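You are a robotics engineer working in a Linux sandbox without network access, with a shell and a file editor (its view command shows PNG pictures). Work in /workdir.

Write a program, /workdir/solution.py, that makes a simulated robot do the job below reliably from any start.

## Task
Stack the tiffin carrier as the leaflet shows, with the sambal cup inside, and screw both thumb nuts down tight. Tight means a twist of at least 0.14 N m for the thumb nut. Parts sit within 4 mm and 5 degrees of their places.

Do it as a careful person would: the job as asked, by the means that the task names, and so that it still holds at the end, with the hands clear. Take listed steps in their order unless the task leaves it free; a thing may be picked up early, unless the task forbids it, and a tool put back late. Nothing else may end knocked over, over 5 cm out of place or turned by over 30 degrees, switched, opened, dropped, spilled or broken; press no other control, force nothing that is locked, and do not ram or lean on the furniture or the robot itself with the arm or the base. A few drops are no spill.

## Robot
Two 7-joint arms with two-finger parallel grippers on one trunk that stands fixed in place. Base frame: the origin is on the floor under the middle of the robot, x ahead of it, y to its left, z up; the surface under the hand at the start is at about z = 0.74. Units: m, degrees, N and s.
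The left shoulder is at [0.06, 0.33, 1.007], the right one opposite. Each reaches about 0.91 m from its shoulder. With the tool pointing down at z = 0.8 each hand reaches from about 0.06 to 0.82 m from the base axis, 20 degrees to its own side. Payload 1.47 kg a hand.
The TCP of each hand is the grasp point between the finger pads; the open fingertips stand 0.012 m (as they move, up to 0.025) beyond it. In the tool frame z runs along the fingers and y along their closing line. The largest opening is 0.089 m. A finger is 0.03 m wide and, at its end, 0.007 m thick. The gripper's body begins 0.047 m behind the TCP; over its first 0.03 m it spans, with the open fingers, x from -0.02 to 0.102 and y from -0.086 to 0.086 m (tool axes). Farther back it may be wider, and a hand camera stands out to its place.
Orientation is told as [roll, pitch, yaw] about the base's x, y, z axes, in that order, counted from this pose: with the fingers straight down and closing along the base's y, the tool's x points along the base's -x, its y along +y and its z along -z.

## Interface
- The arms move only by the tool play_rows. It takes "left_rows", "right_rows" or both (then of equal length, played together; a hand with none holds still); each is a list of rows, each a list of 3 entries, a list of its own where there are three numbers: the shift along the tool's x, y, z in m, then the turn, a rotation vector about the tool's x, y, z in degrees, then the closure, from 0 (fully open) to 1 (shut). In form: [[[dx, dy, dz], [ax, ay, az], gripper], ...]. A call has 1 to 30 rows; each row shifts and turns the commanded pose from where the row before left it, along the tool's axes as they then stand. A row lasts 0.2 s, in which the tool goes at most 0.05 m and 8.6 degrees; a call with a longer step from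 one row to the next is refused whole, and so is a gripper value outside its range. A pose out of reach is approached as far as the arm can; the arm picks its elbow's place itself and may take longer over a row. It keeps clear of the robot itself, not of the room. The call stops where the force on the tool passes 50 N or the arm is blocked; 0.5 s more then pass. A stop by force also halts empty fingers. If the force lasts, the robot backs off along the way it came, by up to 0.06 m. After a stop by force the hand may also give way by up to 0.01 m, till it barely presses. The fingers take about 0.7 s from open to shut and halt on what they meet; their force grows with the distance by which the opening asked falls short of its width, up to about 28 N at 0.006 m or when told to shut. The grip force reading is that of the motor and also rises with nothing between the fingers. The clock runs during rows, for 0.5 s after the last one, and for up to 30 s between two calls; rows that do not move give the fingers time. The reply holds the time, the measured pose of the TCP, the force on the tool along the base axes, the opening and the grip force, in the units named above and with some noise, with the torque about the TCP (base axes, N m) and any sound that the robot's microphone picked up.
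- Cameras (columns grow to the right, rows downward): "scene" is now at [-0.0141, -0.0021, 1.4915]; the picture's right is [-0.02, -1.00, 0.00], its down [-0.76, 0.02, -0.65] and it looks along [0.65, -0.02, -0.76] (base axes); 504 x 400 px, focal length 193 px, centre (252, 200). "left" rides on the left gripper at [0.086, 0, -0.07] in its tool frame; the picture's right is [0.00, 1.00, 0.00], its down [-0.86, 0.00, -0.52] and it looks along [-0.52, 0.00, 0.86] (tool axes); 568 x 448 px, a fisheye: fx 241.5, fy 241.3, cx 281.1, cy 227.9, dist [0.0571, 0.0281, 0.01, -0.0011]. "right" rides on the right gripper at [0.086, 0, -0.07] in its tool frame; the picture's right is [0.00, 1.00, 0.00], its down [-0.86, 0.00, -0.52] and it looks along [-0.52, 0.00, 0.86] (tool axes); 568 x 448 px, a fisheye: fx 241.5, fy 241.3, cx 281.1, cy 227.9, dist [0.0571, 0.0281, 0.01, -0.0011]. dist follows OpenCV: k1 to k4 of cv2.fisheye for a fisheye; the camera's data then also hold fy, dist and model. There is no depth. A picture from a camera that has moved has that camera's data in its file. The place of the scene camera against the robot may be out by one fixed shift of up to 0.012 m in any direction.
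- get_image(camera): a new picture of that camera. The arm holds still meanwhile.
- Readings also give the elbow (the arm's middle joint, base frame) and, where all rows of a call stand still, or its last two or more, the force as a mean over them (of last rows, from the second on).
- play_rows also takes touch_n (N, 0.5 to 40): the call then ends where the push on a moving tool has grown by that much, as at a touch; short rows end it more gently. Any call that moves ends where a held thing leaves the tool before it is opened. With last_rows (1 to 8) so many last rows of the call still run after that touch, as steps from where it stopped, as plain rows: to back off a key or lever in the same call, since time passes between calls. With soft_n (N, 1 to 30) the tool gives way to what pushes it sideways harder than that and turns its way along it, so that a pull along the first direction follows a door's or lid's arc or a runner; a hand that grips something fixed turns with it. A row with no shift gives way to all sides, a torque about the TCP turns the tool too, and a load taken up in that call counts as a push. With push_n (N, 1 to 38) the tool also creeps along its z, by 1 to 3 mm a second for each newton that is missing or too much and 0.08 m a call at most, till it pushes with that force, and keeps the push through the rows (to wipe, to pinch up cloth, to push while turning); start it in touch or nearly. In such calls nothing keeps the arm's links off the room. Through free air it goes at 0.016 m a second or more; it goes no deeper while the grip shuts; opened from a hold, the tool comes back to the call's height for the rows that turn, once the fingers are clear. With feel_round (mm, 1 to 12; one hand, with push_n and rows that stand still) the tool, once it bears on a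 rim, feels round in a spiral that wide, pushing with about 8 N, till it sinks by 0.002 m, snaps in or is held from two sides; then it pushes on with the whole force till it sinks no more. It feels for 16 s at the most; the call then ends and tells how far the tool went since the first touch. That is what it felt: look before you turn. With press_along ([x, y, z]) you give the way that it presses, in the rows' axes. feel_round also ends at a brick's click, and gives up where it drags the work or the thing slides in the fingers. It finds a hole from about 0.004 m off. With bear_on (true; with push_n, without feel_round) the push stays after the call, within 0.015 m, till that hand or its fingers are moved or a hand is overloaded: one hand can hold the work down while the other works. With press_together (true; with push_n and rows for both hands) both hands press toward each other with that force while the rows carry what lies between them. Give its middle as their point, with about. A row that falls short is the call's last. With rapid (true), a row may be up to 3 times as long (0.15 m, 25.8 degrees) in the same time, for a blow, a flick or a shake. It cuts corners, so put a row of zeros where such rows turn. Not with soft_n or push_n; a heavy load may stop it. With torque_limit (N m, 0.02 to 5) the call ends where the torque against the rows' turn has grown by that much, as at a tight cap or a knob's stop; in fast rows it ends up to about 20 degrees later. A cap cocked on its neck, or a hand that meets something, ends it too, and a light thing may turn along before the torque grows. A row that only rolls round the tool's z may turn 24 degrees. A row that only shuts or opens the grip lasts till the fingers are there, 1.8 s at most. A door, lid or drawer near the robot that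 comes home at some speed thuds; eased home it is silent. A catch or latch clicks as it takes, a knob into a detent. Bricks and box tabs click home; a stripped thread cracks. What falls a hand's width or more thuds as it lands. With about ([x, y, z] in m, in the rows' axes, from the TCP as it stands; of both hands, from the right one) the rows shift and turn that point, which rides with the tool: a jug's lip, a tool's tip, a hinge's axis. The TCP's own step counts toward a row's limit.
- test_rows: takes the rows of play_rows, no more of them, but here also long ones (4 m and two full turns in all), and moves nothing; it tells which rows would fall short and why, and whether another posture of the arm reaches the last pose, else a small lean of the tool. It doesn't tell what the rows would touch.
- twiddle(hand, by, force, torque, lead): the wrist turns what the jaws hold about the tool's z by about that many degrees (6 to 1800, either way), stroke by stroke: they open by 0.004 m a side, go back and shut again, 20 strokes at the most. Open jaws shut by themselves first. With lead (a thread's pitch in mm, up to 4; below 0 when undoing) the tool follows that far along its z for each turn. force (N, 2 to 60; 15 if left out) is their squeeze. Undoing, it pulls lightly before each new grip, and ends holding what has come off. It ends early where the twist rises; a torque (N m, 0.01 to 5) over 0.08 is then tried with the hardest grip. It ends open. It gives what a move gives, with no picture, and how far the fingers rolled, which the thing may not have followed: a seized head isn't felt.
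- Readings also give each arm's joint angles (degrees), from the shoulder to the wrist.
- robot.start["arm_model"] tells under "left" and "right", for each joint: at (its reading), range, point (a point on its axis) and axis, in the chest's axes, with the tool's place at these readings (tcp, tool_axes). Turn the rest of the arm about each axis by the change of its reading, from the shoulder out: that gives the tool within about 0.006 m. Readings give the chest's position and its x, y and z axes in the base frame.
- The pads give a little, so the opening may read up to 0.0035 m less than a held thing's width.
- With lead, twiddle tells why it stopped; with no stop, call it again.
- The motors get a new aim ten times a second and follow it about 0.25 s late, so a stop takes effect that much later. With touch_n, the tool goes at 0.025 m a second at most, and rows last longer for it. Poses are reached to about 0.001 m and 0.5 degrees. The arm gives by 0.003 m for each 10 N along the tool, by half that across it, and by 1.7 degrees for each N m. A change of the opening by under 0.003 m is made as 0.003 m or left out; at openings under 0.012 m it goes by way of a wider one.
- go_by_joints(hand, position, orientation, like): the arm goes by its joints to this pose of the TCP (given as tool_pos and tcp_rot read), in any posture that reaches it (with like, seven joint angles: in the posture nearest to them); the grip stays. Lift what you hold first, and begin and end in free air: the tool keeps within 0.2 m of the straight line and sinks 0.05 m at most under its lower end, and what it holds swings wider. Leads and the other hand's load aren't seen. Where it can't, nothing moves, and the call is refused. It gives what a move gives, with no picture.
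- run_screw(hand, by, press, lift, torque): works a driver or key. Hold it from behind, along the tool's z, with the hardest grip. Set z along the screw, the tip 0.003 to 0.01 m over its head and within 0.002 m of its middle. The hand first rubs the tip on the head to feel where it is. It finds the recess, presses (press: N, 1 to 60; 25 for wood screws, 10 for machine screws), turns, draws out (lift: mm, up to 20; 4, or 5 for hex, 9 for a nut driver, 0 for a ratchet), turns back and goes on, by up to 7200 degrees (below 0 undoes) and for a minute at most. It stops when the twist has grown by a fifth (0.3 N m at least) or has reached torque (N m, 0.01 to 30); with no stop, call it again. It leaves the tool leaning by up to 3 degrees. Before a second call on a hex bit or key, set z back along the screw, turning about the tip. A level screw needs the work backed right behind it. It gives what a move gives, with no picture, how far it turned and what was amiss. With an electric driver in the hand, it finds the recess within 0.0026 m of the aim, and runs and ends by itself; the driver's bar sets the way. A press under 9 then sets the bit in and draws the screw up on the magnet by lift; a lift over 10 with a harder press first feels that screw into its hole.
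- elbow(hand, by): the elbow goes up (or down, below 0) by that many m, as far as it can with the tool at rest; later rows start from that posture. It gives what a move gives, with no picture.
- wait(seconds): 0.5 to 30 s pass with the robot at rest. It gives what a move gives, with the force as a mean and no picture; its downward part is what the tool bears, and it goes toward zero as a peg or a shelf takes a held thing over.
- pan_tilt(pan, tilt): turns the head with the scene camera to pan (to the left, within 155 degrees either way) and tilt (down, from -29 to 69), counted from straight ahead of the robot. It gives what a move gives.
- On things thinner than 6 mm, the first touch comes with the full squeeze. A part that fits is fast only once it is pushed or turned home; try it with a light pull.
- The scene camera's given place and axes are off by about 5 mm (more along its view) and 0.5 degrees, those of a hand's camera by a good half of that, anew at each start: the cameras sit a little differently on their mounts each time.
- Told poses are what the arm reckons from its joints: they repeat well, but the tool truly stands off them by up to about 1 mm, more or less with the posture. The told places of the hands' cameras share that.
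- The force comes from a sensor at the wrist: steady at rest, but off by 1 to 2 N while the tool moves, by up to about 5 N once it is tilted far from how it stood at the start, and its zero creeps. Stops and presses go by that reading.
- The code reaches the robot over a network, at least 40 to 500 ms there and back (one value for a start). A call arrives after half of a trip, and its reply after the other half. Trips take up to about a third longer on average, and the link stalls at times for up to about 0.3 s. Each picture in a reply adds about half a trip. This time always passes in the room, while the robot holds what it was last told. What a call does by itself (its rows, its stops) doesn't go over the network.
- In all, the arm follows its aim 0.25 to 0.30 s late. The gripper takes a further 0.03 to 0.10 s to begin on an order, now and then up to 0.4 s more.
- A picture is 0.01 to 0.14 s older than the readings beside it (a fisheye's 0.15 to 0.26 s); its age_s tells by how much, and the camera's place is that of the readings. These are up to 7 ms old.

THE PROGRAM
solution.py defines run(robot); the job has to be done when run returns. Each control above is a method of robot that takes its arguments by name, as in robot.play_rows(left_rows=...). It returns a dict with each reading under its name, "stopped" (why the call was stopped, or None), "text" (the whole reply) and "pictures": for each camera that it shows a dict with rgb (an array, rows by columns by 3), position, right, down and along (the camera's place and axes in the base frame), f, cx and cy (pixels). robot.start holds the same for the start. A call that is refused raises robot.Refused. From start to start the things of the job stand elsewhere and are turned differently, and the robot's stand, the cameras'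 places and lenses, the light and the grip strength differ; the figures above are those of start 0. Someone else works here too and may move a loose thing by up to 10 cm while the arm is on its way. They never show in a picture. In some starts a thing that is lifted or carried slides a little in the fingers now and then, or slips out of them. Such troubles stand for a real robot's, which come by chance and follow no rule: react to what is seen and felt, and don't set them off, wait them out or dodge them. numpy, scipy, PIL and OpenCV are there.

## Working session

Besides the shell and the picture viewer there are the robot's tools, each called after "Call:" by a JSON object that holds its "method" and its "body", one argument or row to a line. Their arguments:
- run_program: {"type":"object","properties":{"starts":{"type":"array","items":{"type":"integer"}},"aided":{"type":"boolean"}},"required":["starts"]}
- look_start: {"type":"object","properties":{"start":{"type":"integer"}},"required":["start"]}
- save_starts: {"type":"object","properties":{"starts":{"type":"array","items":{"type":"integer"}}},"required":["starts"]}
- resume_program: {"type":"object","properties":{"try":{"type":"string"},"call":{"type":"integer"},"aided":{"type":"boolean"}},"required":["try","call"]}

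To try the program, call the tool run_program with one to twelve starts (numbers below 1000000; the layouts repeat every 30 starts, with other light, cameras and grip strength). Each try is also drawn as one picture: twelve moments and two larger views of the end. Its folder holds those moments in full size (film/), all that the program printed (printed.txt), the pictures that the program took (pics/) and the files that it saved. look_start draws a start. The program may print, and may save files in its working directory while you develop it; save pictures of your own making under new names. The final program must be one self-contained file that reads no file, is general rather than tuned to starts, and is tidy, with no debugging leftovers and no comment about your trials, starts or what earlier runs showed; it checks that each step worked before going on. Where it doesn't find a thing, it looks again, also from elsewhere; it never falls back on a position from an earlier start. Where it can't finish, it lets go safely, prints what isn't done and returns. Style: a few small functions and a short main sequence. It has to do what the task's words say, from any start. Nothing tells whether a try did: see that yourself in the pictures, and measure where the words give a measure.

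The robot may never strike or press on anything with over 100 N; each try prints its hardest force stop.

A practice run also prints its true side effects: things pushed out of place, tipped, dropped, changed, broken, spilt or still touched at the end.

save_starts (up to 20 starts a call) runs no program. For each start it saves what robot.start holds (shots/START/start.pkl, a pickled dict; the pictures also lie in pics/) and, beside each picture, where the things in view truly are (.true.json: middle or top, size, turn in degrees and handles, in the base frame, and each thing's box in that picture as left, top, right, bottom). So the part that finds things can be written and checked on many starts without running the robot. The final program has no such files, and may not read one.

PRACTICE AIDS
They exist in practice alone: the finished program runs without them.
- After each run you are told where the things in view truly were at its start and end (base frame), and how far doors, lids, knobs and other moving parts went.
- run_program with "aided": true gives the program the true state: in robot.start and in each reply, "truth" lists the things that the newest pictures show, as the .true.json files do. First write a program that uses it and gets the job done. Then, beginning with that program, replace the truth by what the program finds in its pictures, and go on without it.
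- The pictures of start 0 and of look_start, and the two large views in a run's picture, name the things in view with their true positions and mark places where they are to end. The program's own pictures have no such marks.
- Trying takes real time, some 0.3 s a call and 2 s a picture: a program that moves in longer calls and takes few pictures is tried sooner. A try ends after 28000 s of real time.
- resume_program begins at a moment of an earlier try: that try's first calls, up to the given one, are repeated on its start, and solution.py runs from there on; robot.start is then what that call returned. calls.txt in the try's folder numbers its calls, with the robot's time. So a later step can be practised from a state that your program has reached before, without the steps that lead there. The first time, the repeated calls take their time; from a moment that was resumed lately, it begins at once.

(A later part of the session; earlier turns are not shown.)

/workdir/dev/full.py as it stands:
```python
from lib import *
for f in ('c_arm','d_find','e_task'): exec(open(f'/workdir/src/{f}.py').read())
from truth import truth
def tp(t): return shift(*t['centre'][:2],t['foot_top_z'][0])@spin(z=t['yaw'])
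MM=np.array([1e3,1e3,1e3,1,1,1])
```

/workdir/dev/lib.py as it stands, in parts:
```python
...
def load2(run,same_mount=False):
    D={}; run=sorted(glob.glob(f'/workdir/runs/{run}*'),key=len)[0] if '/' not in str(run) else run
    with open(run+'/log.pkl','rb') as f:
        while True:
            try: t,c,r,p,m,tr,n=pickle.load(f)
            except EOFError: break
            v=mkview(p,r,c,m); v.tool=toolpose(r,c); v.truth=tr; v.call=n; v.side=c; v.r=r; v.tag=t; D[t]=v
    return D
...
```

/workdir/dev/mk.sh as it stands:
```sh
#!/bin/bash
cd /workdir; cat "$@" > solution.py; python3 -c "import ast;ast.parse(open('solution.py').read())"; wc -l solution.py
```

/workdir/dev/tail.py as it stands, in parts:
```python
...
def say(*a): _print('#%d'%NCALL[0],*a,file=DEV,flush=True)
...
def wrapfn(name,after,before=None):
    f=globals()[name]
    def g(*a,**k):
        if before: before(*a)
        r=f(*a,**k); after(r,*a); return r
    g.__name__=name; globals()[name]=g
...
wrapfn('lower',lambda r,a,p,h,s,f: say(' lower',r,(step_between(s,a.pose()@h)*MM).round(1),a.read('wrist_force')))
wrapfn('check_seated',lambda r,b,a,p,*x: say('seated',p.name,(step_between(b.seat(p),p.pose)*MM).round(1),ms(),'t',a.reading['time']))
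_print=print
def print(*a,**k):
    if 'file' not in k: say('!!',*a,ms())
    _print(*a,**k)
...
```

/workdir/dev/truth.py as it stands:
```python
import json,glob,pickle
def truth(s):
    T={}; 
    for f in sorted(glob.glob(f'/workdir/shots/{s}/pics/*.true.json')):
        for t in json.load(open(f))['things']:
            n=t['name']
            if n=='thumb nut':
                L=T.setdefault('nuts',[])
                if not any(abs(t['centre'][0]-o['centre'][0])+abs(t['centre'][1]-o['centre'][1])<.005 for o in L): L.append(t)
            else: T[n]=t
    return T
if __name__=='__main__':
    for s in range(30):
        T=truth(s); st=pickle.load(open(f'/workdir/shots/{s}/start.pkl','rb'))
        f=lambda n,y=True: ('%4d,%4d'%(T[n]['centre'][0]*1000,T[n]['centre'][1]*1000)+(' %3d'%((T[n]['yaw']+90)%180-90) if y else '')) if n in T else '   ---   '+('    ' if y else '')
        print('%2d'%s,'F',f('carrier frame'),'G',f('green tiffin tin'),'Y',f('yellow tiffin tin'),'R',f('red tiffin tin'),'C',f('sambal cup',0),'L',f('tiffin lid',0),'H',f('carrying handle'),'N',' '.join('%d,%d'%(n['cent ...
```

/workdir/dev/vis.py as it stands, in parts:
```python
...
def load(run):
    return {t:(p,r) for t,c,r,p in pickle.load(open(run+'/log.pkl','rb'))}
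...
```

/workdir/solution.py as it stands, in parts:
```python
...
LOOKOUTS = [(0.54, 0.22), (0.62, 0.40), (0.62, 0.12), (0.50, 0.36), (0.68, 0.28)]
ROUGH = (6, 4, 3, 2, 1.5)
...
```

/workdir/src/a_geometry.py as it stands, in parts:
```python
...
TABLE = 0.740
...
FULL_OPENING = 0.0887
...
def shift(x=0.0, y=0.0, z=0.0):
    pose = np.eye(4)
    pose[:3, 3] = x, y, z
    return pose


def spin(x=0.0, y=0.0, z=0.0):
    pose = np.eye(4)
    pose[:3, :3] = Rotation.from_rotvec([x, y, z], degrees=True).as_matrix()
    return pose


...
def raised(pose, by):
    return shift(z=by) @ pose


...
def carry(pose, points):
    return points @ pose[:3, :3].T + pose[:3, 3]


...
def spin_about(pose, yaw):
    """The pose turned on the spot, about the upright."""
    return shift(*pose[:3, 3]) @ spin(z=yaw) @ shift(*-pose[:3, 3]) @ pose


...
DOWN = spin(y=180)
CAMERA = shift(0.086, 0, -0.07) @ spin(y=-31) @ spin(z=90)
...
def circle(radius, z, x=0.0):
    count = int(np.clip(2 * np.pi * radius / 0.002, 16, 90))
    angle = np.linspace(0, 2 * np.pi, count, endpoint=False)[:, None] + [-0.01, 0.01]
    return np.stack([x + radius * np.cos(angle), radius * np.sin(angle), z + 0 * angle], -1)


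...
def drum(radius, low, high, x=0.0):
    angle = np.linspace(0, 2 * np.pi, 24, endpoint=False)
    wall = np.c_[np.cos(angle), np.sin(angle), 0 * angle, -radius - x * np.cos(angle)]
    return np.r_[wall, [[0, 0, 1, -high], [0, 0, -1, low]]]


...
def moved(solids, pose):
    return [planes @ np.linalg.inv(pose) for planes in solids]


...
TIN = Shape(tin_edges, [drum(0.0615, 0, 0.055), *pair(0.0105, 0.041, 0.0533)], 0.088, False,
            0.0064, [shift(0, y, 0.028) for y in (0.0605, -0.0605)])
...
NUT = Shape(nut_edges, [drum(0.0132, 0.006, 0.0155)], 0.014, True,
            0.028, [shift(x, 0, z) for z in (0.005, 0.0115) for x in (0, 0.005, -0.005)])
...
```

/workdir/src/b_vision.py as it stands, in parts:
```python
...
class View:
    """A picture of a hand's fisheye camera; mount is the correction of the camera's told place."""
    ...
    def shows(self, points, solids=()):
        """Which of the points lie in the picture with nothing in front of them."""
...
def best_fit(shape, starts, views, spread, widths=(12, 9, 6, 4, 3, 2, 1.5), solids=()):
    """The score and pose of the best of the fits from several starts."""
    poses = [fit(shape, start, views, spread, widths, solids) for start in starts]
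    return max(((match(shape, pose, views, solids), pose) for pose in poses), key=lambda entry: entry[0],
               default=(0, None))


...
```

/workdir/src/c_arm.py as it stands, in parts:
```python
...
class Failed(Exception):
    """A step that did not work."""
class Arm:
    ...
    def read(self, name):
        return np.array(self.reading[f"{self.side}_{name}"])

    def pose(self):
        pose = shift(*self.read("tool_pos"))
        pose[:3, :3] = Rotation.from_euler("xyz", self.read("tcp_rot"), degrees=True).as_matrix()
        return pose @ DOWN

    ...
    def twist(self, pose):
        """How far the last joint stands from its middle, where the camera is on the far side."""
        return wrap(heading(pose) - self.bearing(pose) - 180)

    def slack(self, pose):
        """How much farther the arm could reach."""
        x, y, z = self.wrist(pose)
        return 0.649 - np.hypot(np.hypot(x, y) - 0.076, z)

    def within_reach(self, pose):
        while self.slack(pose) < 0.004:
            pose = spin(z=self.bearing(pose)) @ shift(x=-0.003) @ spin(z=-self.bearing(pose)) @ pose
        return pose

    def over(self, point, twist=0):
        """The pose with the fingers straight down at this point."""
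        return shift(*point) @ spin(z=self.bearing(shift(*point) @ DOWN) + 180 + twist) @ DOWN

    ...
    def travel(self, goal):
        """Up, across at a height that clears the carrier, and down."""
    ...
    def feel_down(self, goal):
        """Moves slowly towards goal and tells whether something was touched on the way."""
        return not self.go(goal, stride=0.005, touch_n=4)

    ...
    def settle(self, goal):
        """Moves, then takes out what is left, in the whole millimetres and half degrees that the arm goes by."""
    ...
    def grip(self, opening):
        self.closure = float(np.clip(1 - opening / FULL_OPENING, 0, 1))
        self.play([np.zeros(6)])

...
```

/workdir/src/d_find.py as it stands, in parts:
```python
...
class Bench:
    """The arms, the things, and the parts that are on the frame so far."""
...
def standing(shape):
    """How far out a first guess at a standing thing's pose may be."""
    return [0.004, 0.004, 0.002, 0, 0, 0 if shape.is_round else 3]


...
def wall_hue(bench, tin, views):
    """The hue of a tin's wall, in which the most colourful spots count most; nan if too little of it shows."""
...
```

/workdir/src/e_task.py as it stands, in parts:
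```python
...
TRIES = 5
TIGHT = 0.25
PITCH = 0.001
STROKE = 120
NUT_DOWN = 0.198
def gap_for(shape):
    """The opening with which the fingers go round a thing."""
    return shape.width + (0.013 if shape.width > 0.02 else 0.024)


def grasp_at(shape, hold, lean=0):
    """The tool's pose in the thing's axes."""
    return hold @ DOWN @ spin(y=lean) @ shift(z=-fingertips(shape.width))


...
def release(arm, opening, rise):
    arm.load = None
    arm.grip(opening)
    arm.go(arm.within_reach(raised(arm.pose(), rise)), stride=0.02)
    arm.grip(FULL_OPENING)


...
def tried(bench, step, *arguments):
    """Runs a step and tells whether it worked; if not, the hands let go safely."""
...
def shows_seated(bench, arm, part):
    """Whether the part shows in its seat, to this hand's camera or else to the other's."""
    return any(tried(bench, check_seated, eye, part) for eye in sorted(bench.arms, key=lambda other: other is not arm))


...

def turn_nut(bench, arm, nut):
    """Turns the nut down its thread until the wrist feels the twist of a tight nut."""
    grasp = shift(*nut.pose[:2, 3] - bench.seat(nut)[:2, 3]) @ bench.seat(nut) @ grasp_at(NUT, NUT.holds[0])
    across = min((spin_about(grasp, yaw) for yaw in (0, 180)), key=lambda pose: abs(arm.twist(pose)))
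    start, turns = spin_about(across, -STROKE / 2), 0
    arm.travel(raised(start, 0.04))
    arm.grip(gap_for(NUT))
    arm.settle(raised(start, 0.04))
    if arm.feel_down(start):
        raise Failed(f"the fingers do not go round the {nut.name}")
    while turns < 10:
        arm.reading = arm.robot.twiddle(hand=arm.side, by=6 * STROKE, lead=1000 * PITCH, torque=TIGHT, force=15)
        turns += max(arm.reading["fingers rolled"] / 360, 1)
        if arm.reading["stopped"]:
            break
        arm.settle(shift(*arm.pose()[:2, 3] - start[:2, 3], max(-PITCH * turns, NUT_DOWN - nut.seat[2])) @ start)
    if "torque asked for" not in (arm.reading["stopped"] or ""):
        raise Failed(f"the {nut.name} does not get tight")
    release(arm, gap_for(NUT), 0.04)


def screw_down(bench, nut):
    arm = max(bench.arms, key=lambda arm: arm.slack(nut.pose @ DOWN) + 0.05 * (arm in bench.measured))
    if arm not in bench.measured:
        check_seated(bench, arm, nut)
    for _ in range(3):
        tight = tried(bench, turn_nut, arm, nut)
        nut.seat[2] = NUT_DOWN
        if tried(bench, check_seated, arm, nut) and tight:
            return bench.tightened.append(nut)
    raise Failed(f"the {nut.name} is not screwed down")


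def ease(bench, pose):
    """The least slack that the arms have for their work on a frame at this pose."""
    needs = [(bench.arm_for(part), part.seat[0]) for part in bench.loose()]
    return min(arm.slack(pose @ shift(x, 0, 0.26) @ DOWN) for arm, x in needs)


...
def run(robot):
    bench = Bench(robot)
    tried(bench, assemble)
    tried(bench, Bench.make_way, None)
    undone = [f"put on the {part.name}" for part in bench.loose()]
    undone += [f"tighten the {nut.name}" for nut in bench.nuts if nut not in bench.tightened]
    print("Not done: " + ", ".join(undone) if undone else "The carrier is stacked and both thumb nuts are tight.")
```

```bash
cd /workdir && python3 - <<'E'
p='src/e_task.py'; s=open(p).read()
a=s.index("def turn_nut"); b=s.index("def ease")
s=s[:a]+'''def turn_nut(bench, arm, nut):
    """Turns the nut down its thread until the wrist feels the twist of a tight nut."""
    height, seat = nut.seat[2], bench.seat(nut)
    grasp = shift(*nut.pose[:2, 3] - seat[:2, 3]) @ seat @ grasp_at(NUT, NUT.holds[0])
    across = min((spin_about(grasp, yaw) for yaw in (0, 180)), key=lambda pose: abs(arm.twist(pose)))
    start = spin_about(across, -STROKE / 2)
    arm.travel(raised(start, 0.04))
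    arm.grip(gap_for(NUT))
    arm.settle(raised(start, 0.04))
    if arm.feel_down(start):
        raise Failed(f"the fingers do not go round the {nut.name}")
    for _ in range(5):
        arm.reading = arm.robot.twiddle(hand=arm.side, by=6 * STROKE, lead=1000 * PITCH, torque=TIGHT, force=15)
        nut.seat[2] = max(NUT_DOWN, nut.seat[2] - PITCH * arm.reading["fingers rolled"] / 360)
        if arm.reading["stopped"]:
            break
        arm.settle(shift(*arm.pose()[:2, 3] - start[:2, 3], nut.seat[2] - height) @ start)
    if "torque asked for" not in (arm.reading["stopped"] or "") or nut.seat[2] > NUT_DOWN + PITCH:
        raise Failed(f"the {nut.name} does not get tight")
    release(arm, gap_for(NUT), 0.04)


def screw_down(bench, nut):
    arm = max(bench.arms, key=lambda arm: arm.slack(nut.pose @ DOWN) + 0.05 * (arm in bench.measured))
    if arm not in bench.measured:
        shows_seated(bench, arm, nut)
    for _ in range(TRIES):
        tight = tried(bench, turn_nut, arm, nut)
        if shows_seated(bench, arm, nut) and tight:
            return bench.tightened.append(nut)
    raise Failed(f"the {nut.name} is not screwed down")


'''+s[b:]
open(p,'w').write(s)
E
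cd dev; cat > t29.py <<'E'
from full import *
from multiprocessing import Pool
class R: start={}
def job(run):
    D=list(load2(run).values()); out=[]; i=0
    while i<len(D):
        V=[]
        while i<len(D) and D[i].tag.endswith('search'): V.append(D[i]); i+=1
        i+=1
        if not V: continue
        T={t['name']:t for v in V for t in v.truth if t['name'].endswith('tin') and t['foot_top_z'][0]<.7445}
        if not T: continue
        b=Bench(R); tins=b.parts[:len(T)]; o=[]
        for n in range(2,len(V)+1,2):
            for th,k in zip(tins,[k for k in ('green','yellow','red') if k+' tiffin tin' in T]):
                th.pose=max((best_fit(TIN,[tp(T[k+' tiffin tin'])],[v],standing(TIN),ROUGH) for v in V[:n]),key=lambda e:e[0])[1]
            o.append([float(np.round(wall_hue(b,t,V[:n]))) for t in tins])
        out.append((run.split('/')[-1],V[0].tag,o[:3]))
    return out
if __name__=='__main__':
    for r in sum(Pool(2).map(job,sorted(sum([glob.glob(f'/workdir/runs/{a}*') for a in sys.argv[1:]],[]))),[]): print(*r)
E
python3 t29.py 016 027
```

```text
016_start33 0search [[nan, 44.0, 21.0]]
016_start38 0search [[114.0, nan, 19.0], [114.0, nan, 19.0]]
016_start38 16search [[109.0, 44.0, 26.0], [107.0, 45.0, 26.0]]
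016_start40 0search [[105.0, nan, 22.0]]
016_start43 0search [[nan, nan, 27.0], [nan, nan, 26.0], [101.0, 47.0, 23.0]]
016_start43 37search [[nan, 21.0], [nan, 21.0], [nan, 21.0]]
016_start54 0search [[78.0, nan, 18.0]]
016_start55 0search [[nan, nan, 19.0]]
016_start57 0search [[104.0, nan, 19.0]]
016_start57 14search [[nan, nan, 24.0], [100.0, 44.0, 24.0]]
016_start58 0search [[nan, 44.0, 13.0]]
027_start200 0search [[114.0, nan, 16.0]]
027_start202 0search [[104.0, nan, 18.0]]
027_start202 14search [[nan, nan, 22.0]]
027_start209 0search [[104.0, nan, 15.0]]
027_start210 0search [[nan, 43.0, 11.0]]
027_start211 0search [[nan, nan, 13.0]]
027_start211 14search [[nan, nan, 21.0], [91.0, 41.0, 20.0]]
027_start214 0search [[nan, 46.0, 20.0]]
027_start215 0search [[nan, nan, 15.0]]
027_start217 0search [[nan, nan, 24.0]]
027_start219 0search [[nan, nan, 27.0]]
027_start224 0search [[nan, 38.0, 20.0]]
027_start224 28search [[23.0], [21.0], [22.0]]
027_start225 0search [[nan, 42.0, 22.0]]
027_start43 0search [[nan, nan, 24.0], [nan, nan, 26.0], [102.0, 47.0, 23.0]]
```

```bash
cd /workdir/dev && cat > t31.py <<'E'
from full import *
class R: start={}
pic=pickle.load(open('/workdir/shots/0/start.pkl','rb'))['pictures']['left']
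wall = np.concatenate([circle(0.0618, z)[:, 0] for z in (0.02, 0.028, 0.036, 0.044)])
C=[]
for s in range(30):
    T=truth(s); b=Bench(R); tins=[tp(T[k+' tiffin tin']) for k in ('green','yellow','red')]
    sol=[p for t in tins for p in moved(TIN.solids,t)]
    for lane in (T['carrier frame']['centre'][1],):
        c=np.zeros((5,3),int)
        for i,(x,aside) in enumerate(LOOKOUTS):
            for arm in b.arms:
                y=lane+aside*arm.sign
                tool=arm.within_reach(arm.over((x, y, TABLE + 0.41)) @ spin(y=22) @ shift(*-CAMERA[:3, 3]))
                v=View(pic,tool,FULL_OPENING,np.zeros(6))
                for j,t in enumerate(tins): c[i,j]+=v.shows(carry(t,wall),sol+moved([drum(0.066, 0.052, 0.058)],t)).sum()
        C.append(c)
        if s<6: print(s,c.T.tolist())
C=np.array(C); print('min per lookout',C.min(0).T.tolist(),'median',np.median(C,0).T.tolist(),'min total',C.sum(1).min(0),'first two',C[:,:2].sum(1).min(0))
E
python3 t31.py
```

```text
0 [[86, 0, 192, 22, 82], [116, 0, 181, 0, 86], [118, 184, 107, 176, 130]]
1 [[86, 0, 195, 18, 75], [114, 0, 177, 0, 82], [119, 188, 104, 185, 126]]
2 [[98, 9, 196, 61, 98], [66, 0, 186, 55, 0], [167, 142, 127, 82, 129]]
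3 [[63, 0, 201, 60, 27], [73, 0, 183, 57, 29], [168, 187, 115, 159, 124]]
4 [[100, 0, 190, 32, 94], [75, 0, 180, 33, 27], [122, 169, 111, 173, 126]]
5 [[91, 0, 196, 51, 81], [67, 0, 186, 30, 17], [127, 175, 105, 156, 124]]
min per lookout [[63, 0, 184, 1, 11], [50, 0, 169, 0, 0], [117, 108, 100, 72, 122]] median [[90.5, 0.0, 196.0, 41.0, 82.5], [67.5, 0.0, 183.0, 36.5, 16.0], [133.5, 171.0, 107.0, 145.0, 124.0]] min total [314 236 546] first two [ 63  50 237]
```

```bash
cd /workdir && sed -i 's/^LOOKOUTS = .*/LOOKOUTS = [(0.54, 0.22), (0.62, 0.12), (0.62, 0.40), (0.50, 0.36), (0.68, 0.28)]/' src/d_find.py && python3 - <<'E'
p='/workdir/dev/tail.py'; s=open(p).read()
s=s.replace("wrapfn('check_seated'","wrapfn('turn_nut',lambda r,b,a,n: say(' turned',n.seat[2],a.reading['fingers rolled']))\nwrapfn('check_seated'")
open(p,'w').write(s)
E
dev/mk.sh src/*.py dev/harness.py dev/tail.py; python3 -m pyflakes solution.py 2>&1 | head
```

```text
1138 solution.py
python3.13: No module named pyflakes
```

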